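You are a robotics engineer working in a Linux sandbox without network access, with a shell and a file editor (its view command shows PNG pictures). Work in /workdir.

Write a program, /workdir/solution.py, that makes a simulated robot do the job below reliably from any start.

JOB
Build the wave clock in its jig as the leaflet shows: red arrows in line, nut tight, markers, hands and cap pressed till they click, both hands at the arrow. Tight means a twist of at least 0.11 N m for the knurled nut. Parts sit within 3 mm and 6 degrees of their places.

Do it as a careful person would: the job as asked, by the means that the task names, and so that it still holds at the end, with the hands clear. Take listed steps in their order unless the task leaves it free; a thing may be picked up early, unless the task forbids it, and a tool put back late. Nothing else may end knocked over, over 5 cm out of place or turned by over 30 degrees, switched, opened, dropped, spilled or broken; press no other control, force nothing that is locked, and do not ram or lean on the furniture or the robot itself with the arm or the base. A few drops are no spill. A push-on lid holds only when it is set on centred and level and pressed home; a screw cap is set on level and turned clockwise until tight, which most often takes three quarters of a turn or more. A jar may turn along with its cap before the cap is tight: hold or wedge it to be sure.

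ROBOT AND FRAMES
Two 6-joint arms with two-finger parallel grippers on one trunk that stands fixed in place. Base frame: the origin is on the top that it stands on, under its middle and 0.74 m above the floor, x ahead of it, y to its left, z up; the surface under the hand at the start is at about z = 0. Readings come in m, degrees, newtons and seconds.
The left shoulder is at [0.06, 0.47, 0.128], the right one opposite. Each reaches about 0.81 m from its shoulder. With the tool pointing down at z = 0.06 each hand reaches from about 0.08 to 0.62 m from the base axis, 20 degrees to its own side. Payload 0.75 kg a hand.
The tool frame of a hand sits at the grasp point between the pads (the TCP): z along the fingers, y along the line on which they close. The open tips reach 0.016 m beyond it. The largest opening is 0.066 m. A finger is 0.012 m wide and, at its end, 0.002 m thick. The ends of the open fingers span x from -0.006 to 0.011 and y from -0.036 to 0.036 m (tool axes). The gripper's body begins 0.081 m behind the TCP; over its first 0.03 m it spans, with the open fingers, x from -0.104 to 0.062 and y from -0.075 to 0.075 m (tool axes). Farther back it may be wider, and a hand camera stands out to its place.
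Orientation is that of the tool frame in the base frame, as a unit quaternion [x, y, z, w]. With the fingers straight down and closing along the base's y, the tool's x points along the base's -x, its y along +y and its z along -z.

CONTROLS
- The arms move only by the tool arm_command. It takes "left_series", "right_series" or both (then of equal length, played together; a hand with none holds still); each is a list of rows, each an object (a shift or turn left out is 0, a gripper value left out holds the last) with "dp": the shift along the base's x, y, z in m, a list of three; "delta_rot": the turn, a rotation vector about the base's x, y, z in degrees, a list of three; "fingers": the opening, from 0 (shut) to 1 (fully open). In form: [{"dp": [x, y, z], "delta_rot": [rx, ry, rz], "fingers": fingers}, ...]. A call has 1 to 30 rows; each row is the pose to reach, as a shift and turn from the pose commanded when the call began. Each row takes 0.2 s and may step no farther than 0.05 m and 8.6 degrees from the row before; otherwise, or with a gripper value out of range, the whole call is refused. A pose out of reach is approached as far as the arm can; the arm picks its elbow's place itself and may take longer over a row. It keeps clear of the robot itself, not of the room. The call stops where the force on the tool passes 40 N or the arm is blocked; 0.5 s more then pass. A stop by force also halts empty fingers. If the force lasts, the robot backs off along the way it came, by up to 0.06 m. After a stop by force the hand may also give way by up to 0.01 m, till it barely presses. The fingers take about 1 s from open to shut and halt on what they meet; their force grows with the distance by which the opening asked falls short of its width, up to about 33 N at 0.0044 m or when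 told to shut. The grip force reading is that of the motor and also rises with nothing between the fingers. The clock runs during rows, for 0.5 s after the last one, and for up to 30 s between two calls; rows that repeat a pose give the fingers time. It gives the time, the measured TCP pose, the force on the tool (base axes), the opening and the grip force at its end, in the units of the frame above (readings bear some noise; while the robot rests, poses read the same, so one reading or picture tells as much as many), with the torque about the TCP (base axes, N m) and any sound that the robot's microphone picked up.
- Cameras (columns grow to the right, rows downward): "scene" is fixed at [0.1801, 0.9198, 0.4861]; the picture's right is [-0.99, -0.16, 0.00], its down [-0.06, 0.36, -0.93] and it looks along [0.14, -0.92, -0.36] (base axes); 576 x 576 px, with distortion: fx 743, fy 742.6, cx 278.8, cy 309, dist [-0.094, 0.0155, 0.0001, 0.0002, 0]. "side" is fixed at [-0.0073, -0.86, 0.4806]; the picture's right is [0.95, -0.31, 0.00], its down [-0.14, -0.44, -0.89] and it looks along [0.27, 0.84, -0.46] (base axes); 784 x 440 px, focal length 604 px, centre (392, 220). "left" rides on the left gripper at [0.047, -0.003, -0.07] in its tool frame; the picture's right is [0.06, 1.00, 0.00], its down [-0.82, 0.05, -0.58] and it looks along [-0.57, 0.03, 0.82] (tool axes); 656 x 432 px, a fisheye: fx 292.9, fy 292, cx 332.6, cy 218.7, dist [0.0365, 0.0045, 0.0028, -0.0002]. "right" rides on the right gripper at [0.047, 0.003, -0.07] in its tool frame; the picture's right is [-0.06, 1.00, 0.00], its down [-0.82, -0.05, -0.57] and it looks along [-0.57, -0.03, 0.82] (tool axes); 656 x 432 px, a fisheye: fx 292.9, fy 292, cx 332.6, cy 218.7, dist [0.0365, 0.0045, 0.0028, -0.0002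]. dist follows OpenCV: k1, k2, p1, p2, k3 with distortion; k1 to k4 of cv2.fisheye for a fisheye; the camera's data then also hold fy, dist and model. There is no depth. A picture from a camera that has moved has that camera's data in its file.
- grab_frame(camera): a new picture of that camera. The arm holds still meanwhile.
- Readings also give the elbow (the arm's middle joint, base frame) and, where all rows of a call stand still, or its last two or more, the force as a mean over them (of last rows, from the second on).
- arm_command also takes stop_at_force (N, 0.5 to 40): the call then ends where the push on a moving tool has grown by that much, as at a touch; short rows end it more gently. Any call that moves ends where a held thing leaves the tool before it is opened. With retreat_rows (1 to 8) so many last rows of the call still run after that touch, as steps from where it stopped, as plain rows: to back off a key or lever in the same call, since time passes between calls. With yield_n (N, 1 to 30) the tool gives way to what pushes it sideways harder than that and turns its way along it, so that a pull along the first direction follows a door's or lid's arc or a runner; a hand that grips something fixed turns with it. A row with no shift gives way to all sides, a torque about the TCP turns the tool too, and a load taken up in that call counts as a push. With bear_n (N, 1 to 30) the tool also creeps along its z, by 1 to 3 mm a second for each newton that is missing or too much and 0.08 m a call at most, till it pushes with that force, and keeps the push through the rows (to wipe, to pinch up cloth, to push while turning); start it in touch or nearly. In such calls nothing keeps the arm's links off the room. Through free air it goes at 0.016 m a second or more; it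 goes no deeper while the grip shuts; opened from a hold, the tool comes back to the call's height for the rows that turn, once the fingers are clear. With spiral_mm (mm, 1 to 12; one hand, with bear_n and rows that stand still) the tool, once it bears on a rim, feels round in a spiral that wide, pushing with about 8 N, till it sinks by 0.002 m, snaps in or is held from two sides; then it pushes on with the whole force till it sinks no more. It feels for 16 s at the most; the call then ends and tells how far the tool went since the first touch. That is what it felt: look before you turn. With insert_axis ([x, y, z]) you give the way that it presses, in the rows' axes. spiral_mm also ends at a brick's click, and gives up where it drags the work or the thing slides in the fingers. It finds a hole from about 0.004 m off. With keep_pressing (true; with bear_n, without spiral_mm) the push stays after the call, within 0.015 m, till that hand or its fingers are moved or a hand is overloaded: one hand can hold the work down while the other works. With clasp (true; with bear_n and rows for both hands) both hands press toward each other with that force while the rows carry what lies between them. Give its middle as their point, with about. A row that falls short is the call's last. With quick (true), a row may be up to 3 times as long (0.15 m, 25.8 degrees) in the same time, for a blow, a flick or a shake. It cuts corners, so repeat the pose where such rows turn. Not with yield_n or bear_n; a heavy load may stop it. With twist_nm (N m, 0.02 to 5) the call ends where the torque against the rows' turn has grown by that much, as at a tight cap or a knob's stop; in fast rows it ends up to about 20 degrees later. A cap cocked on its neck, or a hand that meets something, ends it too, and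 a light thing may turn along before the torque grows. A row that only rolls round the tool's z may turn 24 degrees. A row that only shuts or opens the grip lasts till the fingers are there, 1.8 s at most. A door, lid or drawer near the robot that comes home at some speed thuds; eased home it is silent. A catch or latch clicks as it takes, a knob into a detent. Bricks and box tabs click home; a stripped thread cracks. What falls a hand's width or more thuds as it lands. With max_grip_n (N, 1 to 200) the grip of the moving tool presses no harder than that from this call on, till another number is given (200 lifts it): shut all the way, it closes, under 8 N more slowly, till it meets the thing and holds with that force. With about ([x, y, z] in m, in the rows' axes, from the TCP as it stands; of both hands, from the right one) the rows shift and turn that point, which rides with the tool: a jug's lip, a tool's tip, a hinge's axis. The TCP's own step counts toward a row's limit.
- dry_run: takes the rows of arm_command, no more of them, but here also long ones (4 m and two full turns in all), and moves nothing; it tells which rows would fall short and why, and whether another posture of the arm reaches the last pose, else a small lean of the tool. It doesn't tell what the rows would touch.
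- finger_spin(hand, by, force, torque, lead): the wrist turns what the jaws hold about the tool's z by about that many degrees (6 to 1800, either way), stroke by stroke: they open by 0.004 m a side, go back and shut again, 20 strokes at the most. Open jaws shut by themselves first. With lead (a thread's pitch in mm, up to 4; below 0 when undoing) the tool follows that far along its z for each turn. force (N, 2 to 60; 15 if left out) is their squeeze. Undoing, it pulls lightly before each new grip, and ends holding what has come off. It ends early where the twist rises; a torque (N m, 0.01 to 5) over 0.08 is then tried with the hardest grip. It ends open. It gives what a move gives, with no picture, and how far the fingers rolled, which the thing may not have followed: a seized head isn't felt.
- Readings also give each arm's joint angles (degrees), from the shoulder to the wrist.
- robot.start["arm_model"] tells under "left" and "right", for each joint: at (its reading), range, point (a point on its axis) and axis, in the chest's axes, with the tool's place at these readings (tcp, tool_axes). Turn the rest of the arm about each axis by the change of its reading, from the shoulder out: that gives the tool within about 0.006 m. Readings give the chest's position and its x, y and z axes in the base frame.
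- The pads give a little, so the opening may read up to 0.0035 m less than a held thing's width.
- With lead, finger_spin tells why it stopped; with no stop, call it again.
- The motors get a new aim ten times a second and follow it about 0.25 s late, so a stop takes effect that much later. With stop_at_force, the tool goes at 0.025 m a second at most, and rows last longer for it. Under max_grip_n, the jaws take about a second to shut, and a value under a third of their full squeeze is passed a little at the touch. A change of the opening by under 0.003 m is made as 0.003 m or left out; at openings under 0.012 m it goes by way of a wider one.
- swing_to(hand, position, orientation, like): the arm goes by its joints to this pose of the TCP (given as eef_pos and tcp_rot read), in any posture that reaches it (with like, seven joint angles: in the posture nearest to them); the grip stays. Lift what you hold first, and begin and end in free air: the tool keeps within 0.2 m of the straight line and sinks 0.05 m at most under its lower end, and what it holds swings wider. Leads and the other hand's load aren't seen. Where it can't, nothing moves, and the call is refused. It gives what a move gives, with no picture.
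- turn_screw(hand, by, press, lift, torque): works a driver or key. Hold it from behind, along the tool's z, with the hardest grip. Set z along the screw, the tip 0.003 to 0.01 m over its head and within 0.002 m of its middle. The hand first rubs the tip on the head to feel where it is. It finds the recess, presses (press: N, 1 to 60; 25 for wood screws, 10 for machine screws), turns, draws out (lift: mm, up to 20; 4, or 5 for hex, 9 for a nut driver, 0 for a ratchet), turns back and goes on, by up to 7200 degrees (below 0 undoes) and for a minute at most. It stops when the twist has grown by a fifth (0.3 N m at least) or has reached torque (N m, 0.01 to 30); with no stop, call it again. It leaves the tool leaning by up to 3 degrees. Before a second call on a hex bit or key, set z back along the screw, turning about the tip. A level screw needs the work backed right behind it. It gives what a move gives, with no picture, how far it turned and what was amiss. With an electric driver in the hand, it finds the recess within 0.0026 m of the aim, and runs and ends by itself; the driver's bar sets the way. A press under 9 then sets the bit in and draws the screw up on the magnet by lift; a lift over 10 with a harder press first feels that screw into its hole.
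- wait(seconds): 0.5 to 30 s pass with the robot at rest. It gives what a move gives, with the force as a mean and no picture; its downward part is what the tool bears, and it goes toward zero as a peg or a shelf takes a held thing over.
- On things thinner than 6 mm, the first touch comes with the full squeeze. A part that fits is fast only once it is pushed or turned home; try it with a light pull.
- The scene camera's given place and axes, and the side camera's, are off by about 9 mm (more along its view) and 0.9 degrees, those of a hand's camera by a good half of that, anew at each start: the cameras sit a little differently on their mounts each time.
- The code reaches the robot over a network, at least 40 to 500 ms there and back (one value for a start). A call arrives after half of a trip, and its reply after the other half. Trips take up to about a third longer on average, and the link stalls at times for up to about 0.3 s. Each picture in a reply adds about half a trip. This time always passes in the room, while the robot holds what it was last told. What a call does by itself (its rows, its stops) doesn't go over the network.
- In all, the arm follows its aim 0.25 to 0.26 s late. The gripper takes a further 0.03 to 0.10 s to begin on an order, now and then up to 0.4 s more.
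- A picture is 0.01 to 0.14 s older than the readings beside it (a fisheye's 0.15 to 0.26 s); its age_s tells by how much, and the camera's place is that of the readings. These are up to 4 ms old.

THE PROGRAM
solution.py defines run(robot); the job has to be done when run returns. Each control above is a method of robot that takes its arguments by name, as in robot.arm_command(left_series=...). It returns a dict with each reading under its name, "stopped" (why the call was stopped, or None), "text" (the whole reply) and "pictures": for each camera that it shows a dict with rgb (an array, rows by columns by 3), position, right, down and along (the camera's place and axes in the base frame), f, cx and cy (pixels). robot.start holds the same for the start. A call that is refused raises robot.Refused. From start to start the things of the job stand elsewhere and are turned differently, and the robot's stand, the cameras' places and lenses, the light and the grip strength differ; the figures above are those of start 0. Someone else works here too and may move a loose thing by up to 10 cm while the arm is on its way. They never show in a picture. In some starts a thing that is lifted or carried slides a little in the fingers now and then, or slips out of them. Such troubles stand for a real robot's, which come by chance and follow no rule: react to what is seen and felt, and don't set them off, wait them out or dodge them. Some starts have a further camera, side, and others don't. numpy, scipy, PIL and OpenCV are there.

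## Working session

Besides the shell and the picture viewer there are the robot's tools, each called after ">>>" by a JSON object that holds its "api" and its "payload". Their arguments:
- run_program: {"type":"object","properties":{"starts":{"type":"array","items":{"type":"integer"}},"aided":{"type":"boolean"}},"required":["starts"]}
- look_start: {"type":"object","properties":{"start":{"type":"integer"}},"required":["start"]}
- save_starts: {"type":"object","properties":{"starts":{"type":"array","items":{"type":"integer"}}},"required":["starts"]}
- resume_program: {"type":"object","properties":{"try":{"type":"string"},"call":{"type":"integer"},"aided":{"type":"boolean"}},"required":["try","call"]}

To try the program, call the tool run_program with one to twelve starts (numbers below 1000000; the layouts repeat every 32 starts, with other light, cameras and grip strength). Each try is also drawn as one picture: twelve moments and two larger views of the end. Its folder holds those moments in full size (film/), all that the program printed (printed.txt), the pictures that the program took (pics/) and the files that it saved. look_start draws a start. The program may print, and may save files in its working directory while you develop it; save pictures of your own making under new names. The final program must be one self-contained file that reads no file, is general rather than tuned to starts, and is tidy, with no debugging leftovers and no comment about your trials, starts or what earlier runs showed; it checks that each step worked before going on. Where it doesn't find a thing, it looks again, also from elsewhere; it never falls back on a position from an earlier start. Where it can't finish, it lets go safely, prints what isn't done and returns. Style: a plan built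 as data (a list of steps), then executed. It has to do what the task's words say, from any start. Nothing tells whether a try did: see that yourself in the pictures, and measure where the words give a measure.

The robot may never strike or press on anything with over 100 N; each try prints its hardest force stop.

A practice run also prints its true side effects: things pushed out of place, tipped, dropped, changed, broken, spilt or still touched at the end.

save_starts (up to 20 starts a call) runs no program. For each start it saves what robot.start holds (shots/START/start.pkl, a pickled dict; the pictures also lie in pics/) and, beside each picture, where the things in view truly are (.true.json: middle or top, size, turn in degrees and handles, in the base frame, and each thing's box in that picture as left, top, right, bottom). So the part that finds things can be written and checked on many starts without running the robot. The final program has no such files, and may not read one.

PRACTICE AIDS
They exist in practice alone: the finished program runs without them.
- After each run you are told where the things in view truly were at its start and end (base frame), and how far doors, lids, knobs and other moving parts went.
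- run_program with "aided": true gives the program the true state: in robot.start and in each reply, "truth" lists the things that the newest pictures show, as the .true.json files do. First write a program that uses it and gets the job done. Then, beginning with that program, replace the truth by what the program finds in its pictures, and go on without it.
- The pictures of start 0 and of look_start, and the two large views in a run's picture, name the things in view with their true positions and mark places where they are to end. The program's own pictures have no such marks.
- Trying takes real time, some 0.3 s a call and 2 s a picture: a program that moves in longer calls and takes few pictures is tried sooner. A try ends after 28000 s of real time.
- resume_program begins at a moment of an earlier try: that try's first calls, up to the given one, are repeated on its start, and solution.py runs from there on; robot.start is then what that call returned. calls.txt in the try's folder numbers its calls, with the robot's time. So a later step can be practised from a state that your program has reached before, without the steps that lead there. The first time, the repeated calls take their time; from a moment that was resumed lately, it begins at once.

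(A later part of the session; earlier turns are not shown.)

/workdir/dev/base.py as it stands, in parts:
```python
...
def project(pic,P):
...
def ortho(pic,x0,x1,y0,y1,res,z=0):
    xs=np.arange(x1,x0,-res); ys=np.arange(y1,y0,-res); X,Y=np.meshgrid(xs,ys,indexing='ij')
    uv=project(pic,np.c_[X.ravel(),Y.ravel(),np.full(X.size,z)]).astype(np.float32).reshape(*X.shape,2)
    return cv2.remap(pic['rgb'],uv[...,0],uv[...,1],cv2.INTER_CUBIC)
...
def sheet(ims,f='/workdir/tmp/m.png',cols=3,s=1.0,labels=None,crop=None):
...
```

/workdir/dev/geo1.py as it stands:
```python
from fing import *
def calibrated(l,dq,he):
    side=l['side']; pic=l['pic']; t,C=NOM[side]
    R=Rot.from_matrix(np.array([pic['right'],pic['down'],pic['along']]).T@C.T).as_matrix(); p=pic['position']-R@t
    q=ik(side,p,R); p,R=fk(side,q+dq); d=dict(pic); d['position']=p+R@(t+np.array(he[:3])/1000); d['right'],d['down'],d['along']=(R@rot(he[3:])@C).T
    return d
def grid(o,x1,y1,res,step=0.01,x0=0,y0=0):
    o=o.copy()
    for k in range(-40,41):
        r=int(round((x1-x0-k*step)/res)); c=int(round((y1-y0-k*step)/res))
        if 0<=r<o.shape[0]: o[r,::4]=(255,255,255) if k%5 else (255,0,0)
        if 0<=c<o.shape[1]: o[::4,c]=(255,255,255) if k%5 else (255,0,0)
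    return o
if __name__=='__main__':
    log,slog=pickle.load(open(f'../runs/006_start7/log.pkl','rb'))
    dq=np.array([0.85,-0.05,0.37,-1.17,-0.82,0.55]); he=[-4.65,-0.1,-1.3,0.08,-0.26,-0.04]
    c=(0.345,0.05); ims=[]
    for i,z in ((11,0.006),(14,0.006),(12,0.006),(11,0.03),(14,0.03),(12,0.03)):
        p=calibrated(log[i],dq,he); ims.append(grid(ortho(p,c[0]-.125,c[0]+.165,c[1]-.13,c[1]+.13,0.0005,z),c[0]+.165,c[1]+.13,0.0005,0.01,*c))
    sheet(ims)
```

View /workdir/tmp/m.png

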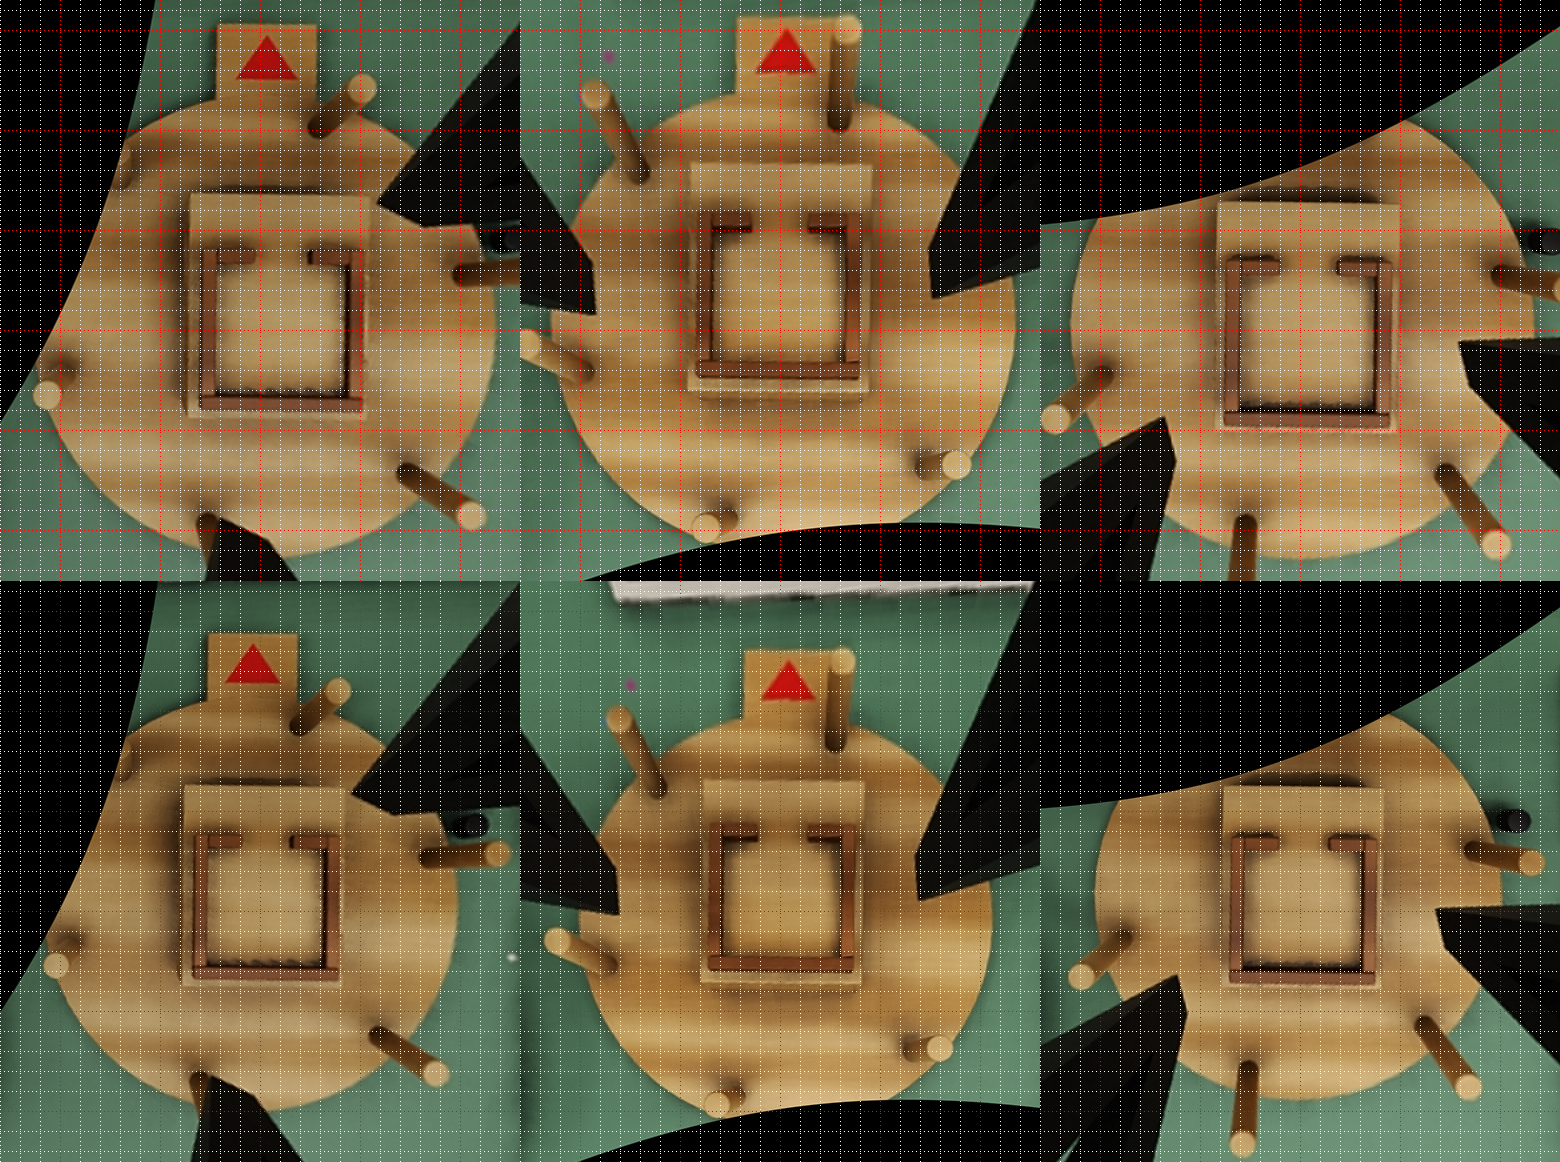

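```bash
cd /workdir/dev; python3 - <<'EOF'
from geo1 import *
log,slog=pickle.load(open(f'../runs/006_start7/log.pkl','rb'))
he=np.array([1.8,1.37,0.7,-0.14,0.19,0.62])
# hand-picked: rack holes/markers in views 40, 38 and washers in 42, 43, 44
def px(u,v,k): return ((u-(675 if k%2 else 0))/1.5+110,(v-315*(k//2))/1.5)
obs=[(40,px(176,411,2),(0.292,-0.25,0.012)),(40,px(113,496,2),(0.332,-0.25,0.012)),(40,px(351,408,2),(0.252,-0.21,0.012)),(40,px(434,503,2),(0.252,-0.17,0.022)),
(38,px(954,381,3),(0.252,-0.25,0.012)),(38,px(838,502,3),(0.332,-0.25,0.012)),(38,px(1128,547,3),(0.252,-0.13,0.012)),(38,px(1013,612,3),(0.332,-0.13,0.012)),
(42,px(507,775,4),(0.407,-0.141,0.019)),(42,px(317,796,4),(0.408,-0.201,0.018)),(42,px(149,831,4),(0.41,-0.261,0.022)),
(44,px(895,775,5),(0.41,-0.261,0.022)),(44,px(1025,819,5),(0.408,-0.201,0.018)),(44,px(1126,864,5),(0.407,-0.141,0.019)),(43,px(315,971,6),(0.41,-0.261,0.022)),(43,px(382,1152,6),(0.408,-0.201,0.018))]
f=lambda z: np.r_[np.concatenate([project(calibrated(log[i],z[:6],he+z[6:]),P)[0]-uv for i,uv,P in obs]),z[:6]/2,z[6:9],z[9:]*3]
r=least_squares(f,np.zeros(12)); z=r.x; print(z,abs(r.fun).max())
ims=[]
for i,zz in ((35,0.012),(41,0.010),(41,0.018)):
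    c=(0.292,-0.19) if i==35 else (0.43,-0.2)
    p=calibrated(log[i],z[:6],he+z[6:]); ims.append(grid(ortho(p,c[0]-.07,c[0]+.07,c[1]-.15,c[1]+.11,0.0003,zz),c[0]+.07,c[1]+.11,0.0003,0.01,*c))
p=calibrated(log[45],z[:6],he+z[6:]); ims.append(grid(ortho(p,c[0]-.07,c[0]+.07,c[1]-.15,c[1]+.11,0.0003,0.018),c[0]+.07,c[1]+.11,0.0003,0.01,*c))
sheet(ims,cols=2)
EOF
```

```text
[ 0.1022  0.4323 -0.983   0.3092 -0.0246  0.632   1.0522  0.2065  2.1211 -0.2968 -0.4994  0.0055] 2.2494800446903582
```

View /workdir/tmp/m.png

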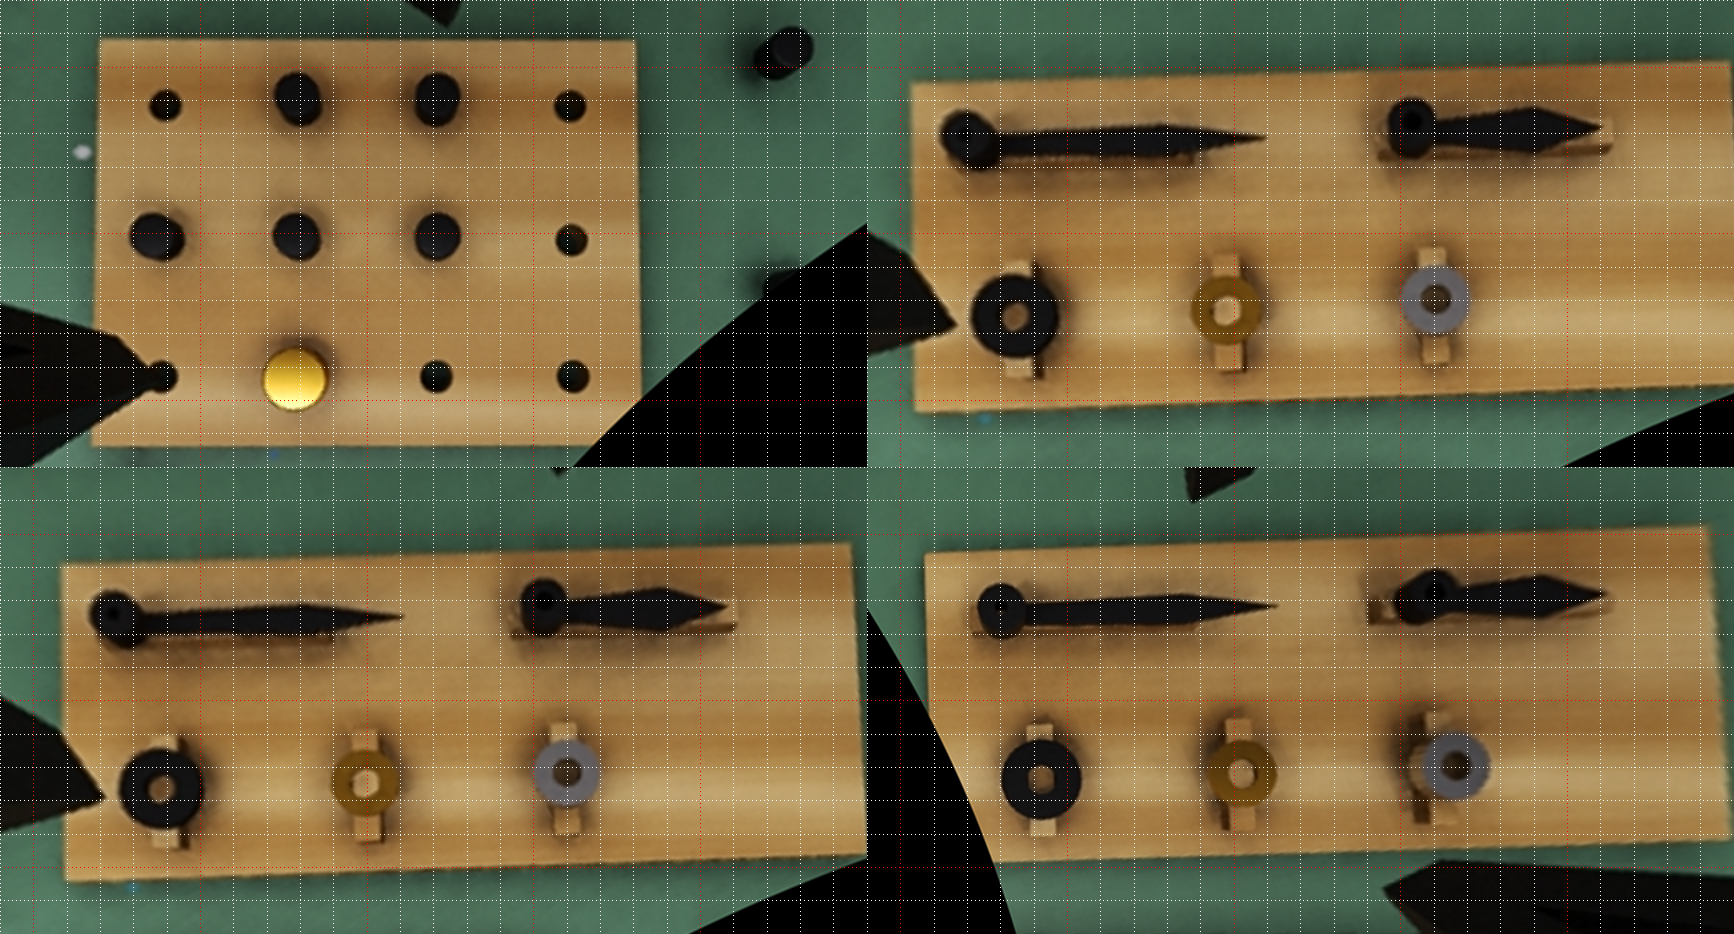

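```bash
cd /workdir; ls; ls dev runs; cat dev/base.py
```

```text
dev
mont.py
pics
runs
shots
solution.py
start0
tmp
dev:
__pycache__
an1.py
base.py
cal1.py
cal2.py
fing.py
geo1.py

runs:
003_start0
004_start0
005_start1
005_start2
005_start3
005_start4
006_start31
006_start7
006_start9
import numpy as np, cv2, json, pickle
from scipy.spatial.transform import Rotation as Rot
np.set_printoptions(precision=4,suppress=True,linewidth=170)
def rot(v): return Rot.from_rotvec(np.asarray(v,float),degrees=True).as_matrix()
def rvec(R): return Rot.from_matrix(R).as_rotvec(degrees=True)
def Rx(a): return rot([a,0,0])
def Ry(a): return rot([0,a,0])
def Rz(a): return rot([0,0,a])
DOWN=np.diag([-1.,1,-1])
def tool(yaw,tilt=0,roll=0): return Rz(yaw)@Ry(-tilt)@DOWN@Rz(roll)
SH={'left':np.array([0.06,0.47,0.128]),'right':np.array([0.06,-0.47,0.128])}
def fk(side,q):
    s=1 if side=='right' else -1
    q=list(q)
    if len(q)==7: q=q[:2]+q[3:]
    R=Rz(s*q[0])@Ry(q[1]); p=SH[side]+R@[0.06,0,0.3]
    R=R@Ry(q[2]); p=p+R@[0,0,0.3]
    R=R@Rz(s*q[3])@Ry(q[4])@Rz(s*q[5]); p=p+R@[0,0,0.2]
    return p,R
def project(pic,P):
    P=np.asarray(P,float).reshape(-1,3)
    Rc=np.array([pic['right'],pic['down'],pic['along']]); X=(P-pic['position'])@Rc.T
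    f=pic['f']; fy=pic.get('fy',f); d=pic.get('dist')
    if pic.get('model')=='fisheye':
        r=np.hypot(X[:,0],X[:,1])+1e-12; t=np.arctan2(r,X[:,2]); td=t*(1+d[0]*t**2+d[1]*t**4+d[2]*t**6+d[3]*t**8)
        x=X[:,0]/r*td; y=X[:,1]/r*td
    else:
        x=X[:,0]/X[:,2]; y=X[:,1]/X[:,2]
        if d is not None:
            r2=x*x+y*y; k=1+d[0]*r2+d[1]*r2*r2; x,y=x*k,y*k
    return np.c_[f*x+pic['cx'],fy*y+pic['cy']]
def rays(pic,uv):
    uv=np.asarray(uv,float).reshape(-1,2)
    f=pic['f']; fy=pic.get('fy',f); d=pic.get('dist')
    x=(uv[:,0]-pic['cx'])/f; y=(uv[:,1]-pic['cy'])/fy
    if pic.get('model')=='fisheye':
        td=np.hypot(x,y)+1e-12; t=td.copy()
        for _ in range(8): t=td/(1+d[0]*t**2+d[1]*t**4+d[2]*t**6+d[3]*t**8)
        X=np.c_[x/td*np.sin(t),y/td*np.sin(t),np.cos(t)]
    else:
        if d is not None:
            x0,y0=x,y
            for _ in range(8):
                r2=x*x+y*y; k=1+d[0]*r2+d[1]*r2*r2; x,y=x0/k,y0/k
        X=np.c_[x,y,np.ones_like(x)]; X/=np.linalg.norm(X,axis=1)[:,None]
    return X@np.array([pic['right'],pic['down'],pic['along']])
def onplane(pic,uv,z=0):
    r=rays(pic,uv); p=np.array(pic['position']); return p+r*((z-p[2])/r[:,2])[:,None]
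def loadpic(f):
    d=json.load(open(f[:-4]+'.json')); d={k:(np.array(v) if isinstance(v,list) else v) for k,v in d.items()}
    d['rgb']=cv2.imread(f)[:,:,::-1].copy(); return d
def ortho(pic,x0,x1,y0,y1,res,z=0):
    xs=np.arange(x1,x0,-res); ys=np.arange(y1,y0,-res); X,Y=np.meshgrid(xs,ys,indexing='ij')
    uv=project(pic,np.c_[X.ravel(),Y.ravel(),np.full(X.size,z)]).astype(np.float32).reshape(*X.shape,2)
    return cv2.remap(pic['rgb'],uv[...,0],uv[...,1],cv2.INTER_CUBIC)
def start(i): return pickle.load(open(f'/workdir/shots/{i}/start.pkl','rb'))
def ik(side,p,R):
    s=1 if side=='right' else -1
    w=np.asarray(p)-0.2*R[:,2]-SH[side]
    a=np.arctan2(w[1],w[0]); r=np.hypot(w[0],w[1]); d=np.hypot(r,w[2]); L1=np.hypot(.06,.3); L2=.3
    if d>L1+L2-1e-4: return None
    e=np.arccos((d*d-L1*L1-L2*L2)/(2*L1*L2))
    u=np.arctan2(r,w[2])-np.arctan2(L2*np.sin(e),L1+L2*np.cos(e))
    q2=u-np.arctan2(.06,.3); q3=e+np.arctan2(.06,.3)
    M=(Rz(np.degrees(a))@Ry(np.degrees(q2+q3))).T@R
    b=np.arccos(np.clip(M[2,2],-1,1)); c=np.arctan2(M[1,2],M[0,2]); g=np.arctan2(M[2,1],-M[2,0])
    return np.degrees([s*a,q2,q3,s*c,b,s*g])
class Arm:
    def __init__(s, robot, side):
        s.r=robot; s.side=side; s.take(robot.start); s.cp=s.p.copy(); s.cR=s.R.copy()
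    def take(s,o):
        s.last=o; s.p=np.array(o[s.side+'_eef_pos']); s.R=Rot.from_quat(o[s.side+'_tcp_rot']).as_matrix(); s.q=np.array(o[s.side+'_joint angles']); s.F=np.array(o[s.side+'_contact_force']); s.w=o[s.side+'_grip_width']
    def rows(s,rows,**kw):
        o=s.r.arm_command(**{s.side+'_series':rows},**kw); s.take(o); return o
    def shift(s,dp,rv=(0,0,0),fingers=None,step=0.04,hold=0,**kw):
        dp=np.array(dp,float); rv=np.array(rv,float)
        n=int(max(1,np.ceil(np.linalg.norm(dp)/step),np.ceil(np.linalg.norm(rv)/8)))
        rows=[dict(dp=list(dp*min(i+1,n)/n),delta_rot=list(rv*min(i+1,n)/n)) for i in range(n+hold)]
        if fingers is not None:
            for r in rows: r['fingers']=fingers
        s.cp=s.cp+dp; s.cR=rot(rv)@s.cR
        return s.rows(rows,**kw)
    def go(s,p,R,**kw):
        o=s.shift(np.array(p)-s.p,rvec(R@s.R.T),**kw)
        extra=[k for k in o if not any(k.startswith(x) for x in ('left_','right_','chest','clock','stopped','text','truth','pictures','left joints','right joints'))]
        print(s.side,'go',np.array(p),'err',np.round((s.p-p)*1000,1),np.round(rvec(s.R@R.T),1),'F',s.F,o['stopped'],[(k,o[k]) for k in extra])
        return o
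    def pic(s,cam=None):
        cam=cam or s.side
        return s.r.grab_frame(camera=cam)['pictures'][cam]
def jac(side,q):
    q=np.asarray(q,float); p,R=fk(side,q); J=np.zeros((6,6))
    for i in range(6):
        d=np.zeros(6); d[i]=1e-3; p2,R2=fk(side,q+d); J[:3,i]=(p2-p)/1e-3; J[3:,i]=rvec(R2@R.T)/1e-3
    return J
def fuse(side,q7,p,R):
    q=np.delete(np.array(q7,float),2); p0,R0=fk(side,q); J=jac(side,q)
    A=np.vstack([np.eye(6)/0.03,J[:3]/0.00006,J[3:]/0.035]); b=np.r_[np.zeros(6),(p-p0)/0.00006,rvec(R@R0.T)/0.035]
    return q+np.linalg.lstsq(A,b,rcond=None)[0]
def sheet(ims,f='/workdir/tmp/m.png',cols=3,s=1.0,labels=None,crop=None):
    out=[]
    for k,im in enumerate(ims):
        if crop: im=im[crop[1]:crop[3],crop[0]:crop[2]]
        im=cv2.resize(np.ascontiguousarray(im),None,fx=s,fy=s,interpolation=cv2.INTER_AREA if s<1 else cv2.INTER_CUBIC)
        if im.ndim==2: im=cv2.cvtColor(im,cv2.COLOR_GRAY2RGB)
        if labels is not None: cv2.putText(im,str(labels[k]),(3,13),0,0.45,(255,0,255))
        out.append(im)
    h=max(o.shape[0] for o in out); w=max(o.shape[1] for o in out); cols=min(cols,len(out))
    W=np.zeros((h*((len(out)+cols-1)//cols),w*cols,3),np.uint8)
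    for k,o in enumerate(out): W[(k//cols)*h:(k//cols)*h+o.shape[0],(k%cols)*w:(k%cols)*w+o.shape[1]]=o
    cv2.imwrite(f,W[:,:,::-1])
```

```bash
cd /workdir; cat dev/cal1.py; cat dev/cal2.py; cat dev/fing.py; cat dev/geo1.py; cat solution.py
```

```text
from base import *
from scipy.optimize import least_squares
def moved(pic,x):
    d=dict(pic); Rm=rot(x[3:6]); d['position']=pic['position']+np.array(x[:3])/1000
    for k in ('right','down','along'): d[k]=Rm@pic[k]
    return d
def samp(img,uv):
    uv=uv.astype(np.float32); return cv2.remap(img,uv[...,0],uv[...,1],cv2.INTER_LINEAR,borderMode=cv2.BORDER_CONSTANT)
def fingermask(logs):
    m=np.max([cv2.GaussianBlur(l['pic']['rgb'],(0,0),1).max(2) for l in logs],axis=0)
    return cv2.erode((m>85).astype(np.uint8),np.ones((7,7)))
def edges(pic,ch,mask,P,Pout,L):
    uv=project(pic,P); n=project(pic,Pout)-uv; n/=np.linalg.norm(n,axis=1)[:,None]
    return uv,n
def search(ch,mask,uv,n,L):
    s=np.arange(-L,L+.1,.5); g=uv[:,None]+n[:,None]*s[None,:,None]
    v=samp(ch,g); ok=samp(mask.astype(np.float32),g).min(1)>0.99
    d=v[:,2:]-v[:,:-2]; k=d[:,1:-1].argmax(1)+1; i=np.arange(len(k)); a,b,c=d[i,k-1],d[i,k],d[i,k+1]
    off=s[k+1]+0.5*np.clip(0.5*(a-c)/(a-2*b+c-1e-6),-1,1)
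    return uv+n*off[:,None],b,ok
def circ(c,r,z,n):
    a=np.arange(n)*2*np.pi/n; return np.c_[c[0]+r*np.cos(a),c[1]+r*np.sin(a),np.full(n,z)]
def normals(pic,c,r,z,n):
    P=circ(c,r,z,n); uv=project(pic,P); t=np.roll(uv,-1,0)-np.roll(uv,1,0); nn=np.c_[t[:,1],-t[:,0]]; nn/=np.linalg.norm(nn,axis=1)[:,None]
    o=project(pic,circ(c,r*1.01,z,n))-uv; nn*=np.sign((nn*o).sum(1))[:,None]; return P,uv,nn
def fitdial(pic,mask,c,yaw,G):
    rgb=cv2.GaussianBlur(pic['rgb'].astype(np.float32),(0,0),0.7); lum=rgb.max(2)
    green=(rgb[...,1]-0.5*(rgb[...,0]+rgb[...,2]))/(rgb.mean(2)+20)*200
    x=np.zeros(6)
    for it,L in enumerate((30,15,6,4,3,3,2.5)):
        p=moved(pic,x); obs=[]
        P,uv,n=normals(p,c,0.11,0.046,120); near=((p['position']-P)[:,:2]*(P[:,:2]-c[:2])).sum(1)>0
        t,b,ok=search(green if it<3 else -lum,mask,uv,n,L); ok&=(b>5)&~near; obs.append((P[ok],t[ok],n[ok],np.full(ok.sum(),-1)))
        if it>=3:
          for k in range(13):
            a=np.radians(yaw+90+30*k); h=c[:2]+(k<12)*G[0]*np.array([np.cos(a),np.sin(a)])
            r=G[1] if k==12 else G[2] if k%3==0 else G[3]
            P,uv,n=normals(p,h,r,0.046,16); t,b,ok=search(lum,mask,uv,n,L); ok&=b>8; obs.append((P[ok],t[ok],n[ok],np.full(ok.sum(),k)))
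        P,t,n,ids=map(np.concatenate,zip(*obs))
        f=lambda x: np.r_[((project(moved(pic,x),P)-t)*n).sum(1),x[:3]/(10 if it<3 else 50),x[3:]/(3 if it<3 else 20)]
        x=least_squares(f,x,loss='cauchy',f_scale=max(0.4,L/8)).x
    r=f(x)[:-6]
    return x,r,ids,P,t
if __name__=='__main__':
  res={}
  for st in (7,9,31):
    log,slog=pickle.load(open(f'../runs/006_start{st}/log.pkl','rb'))
    T=[t for t in json.load(open(f'../shots/{st}/pics/000_scene.true.json'))['things'] if 'dial' in t['name']][0]
    mask=fingermask([l for l in log if l['side']=='left' and l['w']>0.06])
    Q=[]
    for l in log:
        if l['tag']!='dial': continue
        x,r,ids,P,t=fitdial(l['pic'],mask,np.array(T['centre']),T['yaw'],[0.097,0.0043,0.004,0.003])
        p=moved(l['pic'],x); X=onplane(p,t,0.046)[:,:2]-T['centre'][:2]
        for k in np.unique(ids):
            m=(ids==k)&(abs(r)<1)
            if k>=0 and m.sum()>11:
                s=np.linalg.lstsq(np.c_[2*X[m],np.ones(m.sum())],(X[m]**2).sum(1),rcond=None)[0]; Q.append((k,np.hypot(*s[:2]),np.sqrt(s[2]+s[:2]@s[:2])))
        Rm=rot(x[3:]); tcp=p['position']+Rm@(l['p']-l['pic']['position'])
        print(st,np.delete(l['q'],2).round(0),'dtcp',((tcp-l['p'])*1000).round(1),'drot',x[3:].round(2),'in tool',(l['R'].T@x[3:]).round(2),'res %.2f n %d'%(np.median(abs(r)),len(np.unique(ids))))
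    Q=np.array(Q); print('R',np.median(Q[Q[:,0]<12,1]),'rc',np.median(Q[Q[:,0]==12,2]),'rl',np.median(Q[(Q[:,0]<12)&(Q[:,0]%3==0),2]),'rs',np.median(Q[Q[:,0]%3!=0,2]))
from cal1 import *
def campose(l,th):
    q=fuse(l['side'],l['q'],l['p'],l['R']); pic=l['pic']
    p0,R0=fk(l['side'],q); t=R0.T@(pic['position']-p0); C=R0.T@np.array([pic['right'],pic['down'],pic['along']]).T
    return q,t,C
if __name__=='__main__':
  for st in (7,9,31):
    log,slog=pickle.load(open(f'../runs/006_start{st}/log.pkl','rb'))
    T=[t for t in json.load(open(f'../shots/{st}/pics/000_scene.true.json'))['things'] if 'dial' in t['name']][0]
    mask=fingermask([l for l in log if l['side']=='left' and l['w']>0.06]); c=np.array(T['centre'])
    for side in SH:
        Z=[campose(l,0) for l in log if l['side']==side]
        tn=np.mean([z[1] for z in Z],0); Cn=Rot.from_matrix([z[2] for z in Z]).mean().as_matrix()
        if st==7: print(side,'nominal',tn*1000,np.std([z[1] for z in Z],0)*1000,rvec(Cn),Cn.T)
        if side=='left': TN,CN=tn,Cn
    data=[]
    for l in log:
        if l['tag']!='dial': continue
        x,r,ids,P,t=fitdial(l['pic'],mask,c,T['yaw'],[0.0968,0.0042,0.004,0.003])
        p=moved(l['pic'],x); 
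        data.append((l,campose(l,0)[0],ids,t,p))
    def cam(l,q,z,dv):
        p,R=fk('left',q+z[:6]); d=dict(l['pic']); d['position']=p+R@(TN+z[6:9]/1000)+dv[:3]/1000; C=rot(dv[3:])@R@rot(z[9:12])@CN
        d['right'],d['down'],d['along']=C.T; d['f']*=1+z[15]/100; d['fy']*=1+z[15]/100; d['cx']+=z[16]; d['cy']+=z[17]; return d
    def f(z,show=False):
        out=[]
        for i,(l,q,ids,t,_) in enumerate(data):
            d=cam(l,q,z,z[23+6*i:29+6*i]); X=onplane(d,t,0.046); dist=np.linalg.norm(X-d['position'],axis=1)
            a=np.radians(T['yaw']+z[14]+90+30*ids); h=c[:2]+z[12:14]/1000+(((ids>=0)&(ids<12))*(0.0968+z[18]/1000))[:,None]*np.c_[np.cos(a),np.sin(a)]
            r=np.where(ids<0,0.11,np.where(ids==12,0.0042+z[19]/1000,np.where(ids%3==0,0.004+z[20]/1000,0.003+z[21]/1000)))
            e=(np.linalg.norm(X[:,:2]-h,axis=1)-r)/dist*293-z[22]*np.where(ids<0,1,-1); out.append(e/0.3)
            if show: print('  ',q.round(0),'dev',z[23+6*i:29+6*i].round(2),'rim %.2f holes %.2f'%(np.median(abs(e[ids<0])),np.median(abs(e[ids>=0]))))
        return np.r_[np.concatenate(out),z[:6]/3,z[6:9]/5,z[9:12]/1,z[12:15]/0.3,z[15]/1,z[16:18]/3,z[18:22],z[22],(z[23:].reshape(-1,6)/[.3,.3,.3,.1,.1,.1]).ravel()]
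    z=np.zeros(23+6*len(data)); z=least_squares(f,z,loss='soft_l1',max_nfev=25).x; f(z,True)
    print(st,'dq',z[:6].round(2),'he',z[6:12].round(2),'dial',z[12:15].round(2),'intr',z[15:18].round(2),'geo',z[18:23].round(2))
from cal2 import *
NOM={}
for side,s in (('left',1),('right',-1)):
    C=np.array([[0.0603*s,0.9982,0],[-0.8164,0.0494*s,-0.5755],[-0.5744,0.0346*s,0.8179]]).T
    NOM[side]=(np.array([0.0474,-0.0029*s,-0.0703]),Rot.from_matrix(C).as_matrix())
def toolcam(side,pic,h):
    t,C=NOM[side]; d=dict(pic); d['position']=t+h[:3]/1000; d['right'],d['down'],d['along']=(rot(h[3:])@C).T; return d
def lin(rgb): return (rgb.astype(np.float32)/255)**2.2
def fedges(g,w):
    A,B,C,D,A2=np.reshape(g,(5,3))/1000; P=[];T=[]
    for s in (1,-1):
        m=np.array([1,s,1]); o=np.array([0,s*w/2,0])
        for a,b,us,sg in ((A,B,np.linspace(.2,.8,7),1),(B,D,np.linspace(.08,1,14),1),(A2,C,np.linspace(.12,1,12),-1)):
            P.append((a+np.outer(us,b-a))*m+o); T.append(np.tile((b-a)*m*sg*s,(len(us),1)))
    return np.vstack(P),np.vstack(T)
def fmeas(side,pic,w,h,g,L,ch):
    P,T=fedges(g,w); d=toolcam(side,pic,h); uv=project(d,P); t=project(d,P+T*1e-2)-uv; t/=np.linalg.norm(t,axis=1)[:,None]; n=np.c_[-t[:,1],t[:,0]]
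    tgt,b,ok=search(ch,np.ones(ch.shape,np.uint8),uv,n,L); return tgt,n,b
G0=np.array([6,0,16, -4.5,0,16, 13.3,13.7,-10, -11.9,2.5,-10, 6,1,16.]).ravel()
if __name__=='__main__':
    data=[]
    for st in (7,9,31):
        log,slog=pickle.load(open(f'../runs/006_start{st}/log.pkl','rb'))
        for side in SH: data.append((side,[(l['pic'],l['w']) for l in log if l['side']==side and l['tag']=='fing' and l['w']>0.005]))
    for i in range(0):
        for side in SH:
            if (i,side) not in ((6,'left'),(10,'left')): data.append((side,[(start(i)['pictures'][side],0.066)]))
    g=G0.copy(); H=np.zeros((len(data),6))
    for it,L in enumerate((25,15,10,6,4,3,2,2,2)):
        M=[]
        for k,(side,pics) in enumerate(data):
            m=[]
            for pic,w in pics:
                v=cv2.GaussianBlur(lin(pic['rgb']).mean(2),(0,0),0.6)
                m.append(fmeas(side,pic,w,H[k],g,L,v if it>4 else np.log(v+0.01)))
            M.append(m)
        def res(k,h,g):
            side,pics=data[k]; return np.concatenate([((project(toolcam(side,pic,h),fedges(g,w)[0])-t)*n).sum(1) for (pic,w),(t,n,b) in zip(pics,M[k])])
        for gn in range(4):
            N=15+6*len(data); A=np.zeros((N,N)); b=np.zeros(N); allr=[]
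            for k in range(len(data)):
                r=res(k,H[k],g); J=np.array([(res(k,H[k],g+e*1e-3)-r)/1e-3 for e in np.eye(15)]+[(res(k,H[k]+e*1e-3,g)-r)/1e-3 for e in np.eye(6)]).T
                wt=1/(1+(r/max(.3,L/6))**2)/0.3**2; ix=np.r_[np.arange(15),15+6*k+np.arange(6)]; A[np.ix_(ix,ix)]+=J.T@(J*wt[:,None]); b[ix]-=J.T@(wt*r); allr.append(r)
            pr=np.r_[1/(np.array([1,1,.001,1,1,.001,1,1,.001,1,1,.001,.001,1,.001])*(1 if it>2 else .001))**2,np.tile(1/np.array([3,3,3,.3,.3,.3])**2,len(data))]
            dx=np.linalg.solve(A+np.diag(pr),b-pr*np.r_[g-G0,H.ravel()]); g+=dx[:15]; H+=dx[15:].reshape(-1,6)
        print(L,np.median(abs(np.concatenate(allr))).round(3),g.round(2))
    print(H[:6].round(2)); print(H.mean(0),H.std(0),H.min(0),H.max(0))
    side,pics=data[0]; ims=[]
    for pic,w in pics[:3]:
        im=cv2.resize(pic['rgb'],None,fx=2,fy=2)
        for u in project(toolcam(side,pic,H[0]),fedges(g,w)[0]): cv2.circle(im,tuple(((u+.25)*2).round().astype(int)),1,(255,0,0))
        ims.append(im[250:600,380:960])
    sheet(ims)
from fing import *
def calibrated(l,dq,he):
    side=l['side']; pic=l['pic']; t,C=NOM[side]
    R=Rot.from_matrix(np.array([pic['right'],pic['down'],pic['along']]).T@C.T).as_matrix(); p=pic['position']-R@t
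    q=ik(side,p,R); p,R=fk(side,q+dq); d=dict(pic); d['position']=p+R@(t+np.array(he[:3])/1000); d['right'],d['down'],d['along']=(R@rot(he[3:])@C).T
    return d
def grid(o,x1,y1,res,step=0.01,x0=0,y0=0):
    o=o.copy()
    for k in range(-40,41):
        r=int(round((x1-x0-k*step)/res)); c=int(round((y1-y0-k*step)/res))
        if 0<=r<o.shape[0]: o[r,::4]=(255,255,255) if k%5 else (255,0,0)
        if 0<=c<o.shape[1]: o[::4,c]=(255,255,255) if k%5 else (255,0,0)
    return o
if __name__=='__main__':
    log,slog=pickle.load(open(f'../runs/006_start7/log.pkl','rb'))
    dq=np.array([0.85,-0.05,0.37,-1.17,-0.82,0.55]); he=[-4.65,-0.1,-1.3,0.08,-0.26,-0.04]
    c=(0.345,0.05); ims=[]
    for i,z in ((11,0.006),(14,0.006),(12,0.006),(11,0.03),(14,0.03),(12,0.03)):
        p=calibrated(log[i],dq,he); ims.append(grid(ortho(p,c[0]-.125,c[0]+.165,c[1]-.13,c[1]+.13,0.0005,z),c[0]+.165,c[1]+.13,0.0005,0.01,*c))
    sheet(ims)
import sys,time; sys.path.insert(0,'/workdir/dev')
from base import *
def run(robot):
    L=Arm(robot,'left'); R=Arm(robot,'right'); log=[]; slog=[]
    rng=np.random.default_rng(1)
    tr={t['name']:np.array(t['centre']) for t in robot.start['truth']}
    def goto(A,p,Rt,**kw):
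        q=ik(A.side,p,Rt)
        if q is None or q[2]<24 or q[1]>68 or abs(q[4])>120: return False
        A.shift(np.array(p)-A.cp,rvec(Rt@A.cR.T),**kw); return True
    def snap(A,tag):
        pic=A.pic(); log.append(dict(side=A.side,tag=tag,q=A.q.copy(),p=A.p.copy(),R=A.R.copy(),w=A.w,F=A.F.copy(),cp=A.cp.copy(),cR=A.cR.copy(),pic=pic))
    def view(A,T,tilt,roll,h,tag,off=20):
        T=np.array(T,float); yaw=np.degrees(np.arctan2(*(T-SH[A.side])[[1,0]]))
        Rt=tool(yaw,tilt,roll); ax=Rt@Ry(-off)@[0,0,1]
        cam=T-ax*(h+0.085-T[2])/-ax[2]; p=cam-Rt@[0.047,0,-0.07]
        if p[2]<0.075 or p[0]>0.46: return
        if goto(A,p,Rt): snap(A,tag)
    D=tr['poured clock dial']; J=np.array([0.25,0.05,0.03]) if D[0]>0.275 and D[0]<0.283 else np.array([0.34,0.05,0.03])
    goto(L,[0.3,0.3,0.2],tool(-35))
    for tilt,roll,h in ((0,0,.2),(0,60,.15),(0,-60,.15),(-20,0,.15),(15,0,.12),(-20,90,.12),(0,120,.1),(0,30,.09),(-10,-30,.09),(20,-100,.13)):
        view(L,D,tilt,roll,h,'dial')
    goto(L,[0.3,0.2,0.2],tool(-45))
    for tilt,roll,h in ((0,0,.2),(-20,0,.17),(0,60,.15),(0,110,.12),(-15,30,.1),(0,-60,.15),(10,-100,.13),(20,0,.1),(0,0,.09)):
        view(L,J,tilt,roll,h,'jig')
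    goto(L,[0.3,0.1,0.14],tool(-55))
    W=np.array([.2,1.3,.75,.45,.5,.3])
    def servo_test(A):
        s=np.zeros(6); q=fuse(A.side,A.q,A.p,A.R); p0=A.p.copy(); R0=A.R.copy()
        for k in range(10):
            T=p0+rng.normal(size=3)*0.002; qt=ik(A.side,T,R0); errs=[]
            for it in range(6):
                d=qt-q; act=np.abs(d)>np.array([.02,.05,.04,.05,.05,.2])
                dc=np.where(act,d+0.7*(np.sign(d)*W/2-s),0)
                qc=ik(A.side,A.cp,A.cR)+dc; pc,Rc=fk(A.side,qc); A.shift(pc-A.cp,rvec(Rc@A.cR.T))
                q2=fuse(A.side,A.q,A.p,A.R); mv=q2-q; q=q2
                s=np.clip(s+dc-mv,-W/2,W/2); s=np.where(np.abs(mv)>0.1,np.sign(mv)*W/2,s)
                slog.append((A.side,k,it,d,dc,mv,A.p-T))
    servo_test(L)
    goto(L,[0.35,0.45,0.25],tool(0))
    for A in (L,R):
        goto(A,[0.42,SH[A.side][1]*0.95,0.25],tool(0,45))
        for f in (1,0.6,0.3,0.15,0):
            A.shift([0,0,0],fingers=f,hold=4); snap(A,'fing')
        goto(A,[0.35,SH[A.side][1]*0.9,0.25],tool(0,0)); snap(A,'closed')
        A.shift([0,0,0],fingers=1,hold=2)
    N=tr['brass washer']; M=tr['clock movement']
    for tilt,roll,h in ((0,0,.1),(0,70,.09),(0,-70,.09),(30,0,.08)): view(R,M,tilt,roll,h,'mov',off=28)
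    Tm=np.array([N[0]-0.12,N[1]+0.015,0.012])
    for tilt,roll,h in ((0,0,.2),(-15,0,.12),(0,60,.12),(0,-60,.12),(20,0,.09),(0,110,.08),(0,0,.08)): view(R,Tm,tilt,roll,h,'tray')
    for tilt,roll,h in ((0,0,.15),(-10,40,.08),(0,-40,.08),(25,0,.08),(0,100,.1)): view(R,N+[0.02,0,0],tilt,roll,h,'parts')
    goto(R,[0.25,-0.15,0.2],tool(55,10))
    for tilt,roll,h in ((10,0,.2),(30,0,.12),(20,60,.15),(20,-60,.15),(35,0,.085)): view(R,J,tilt,roll,h,'jig')
    goto(R,[0.3,0.03,0.1],tool(64,35)); servo_test(R)
    pickle.dump((log,slog),open('log.pkl','wb'))
```

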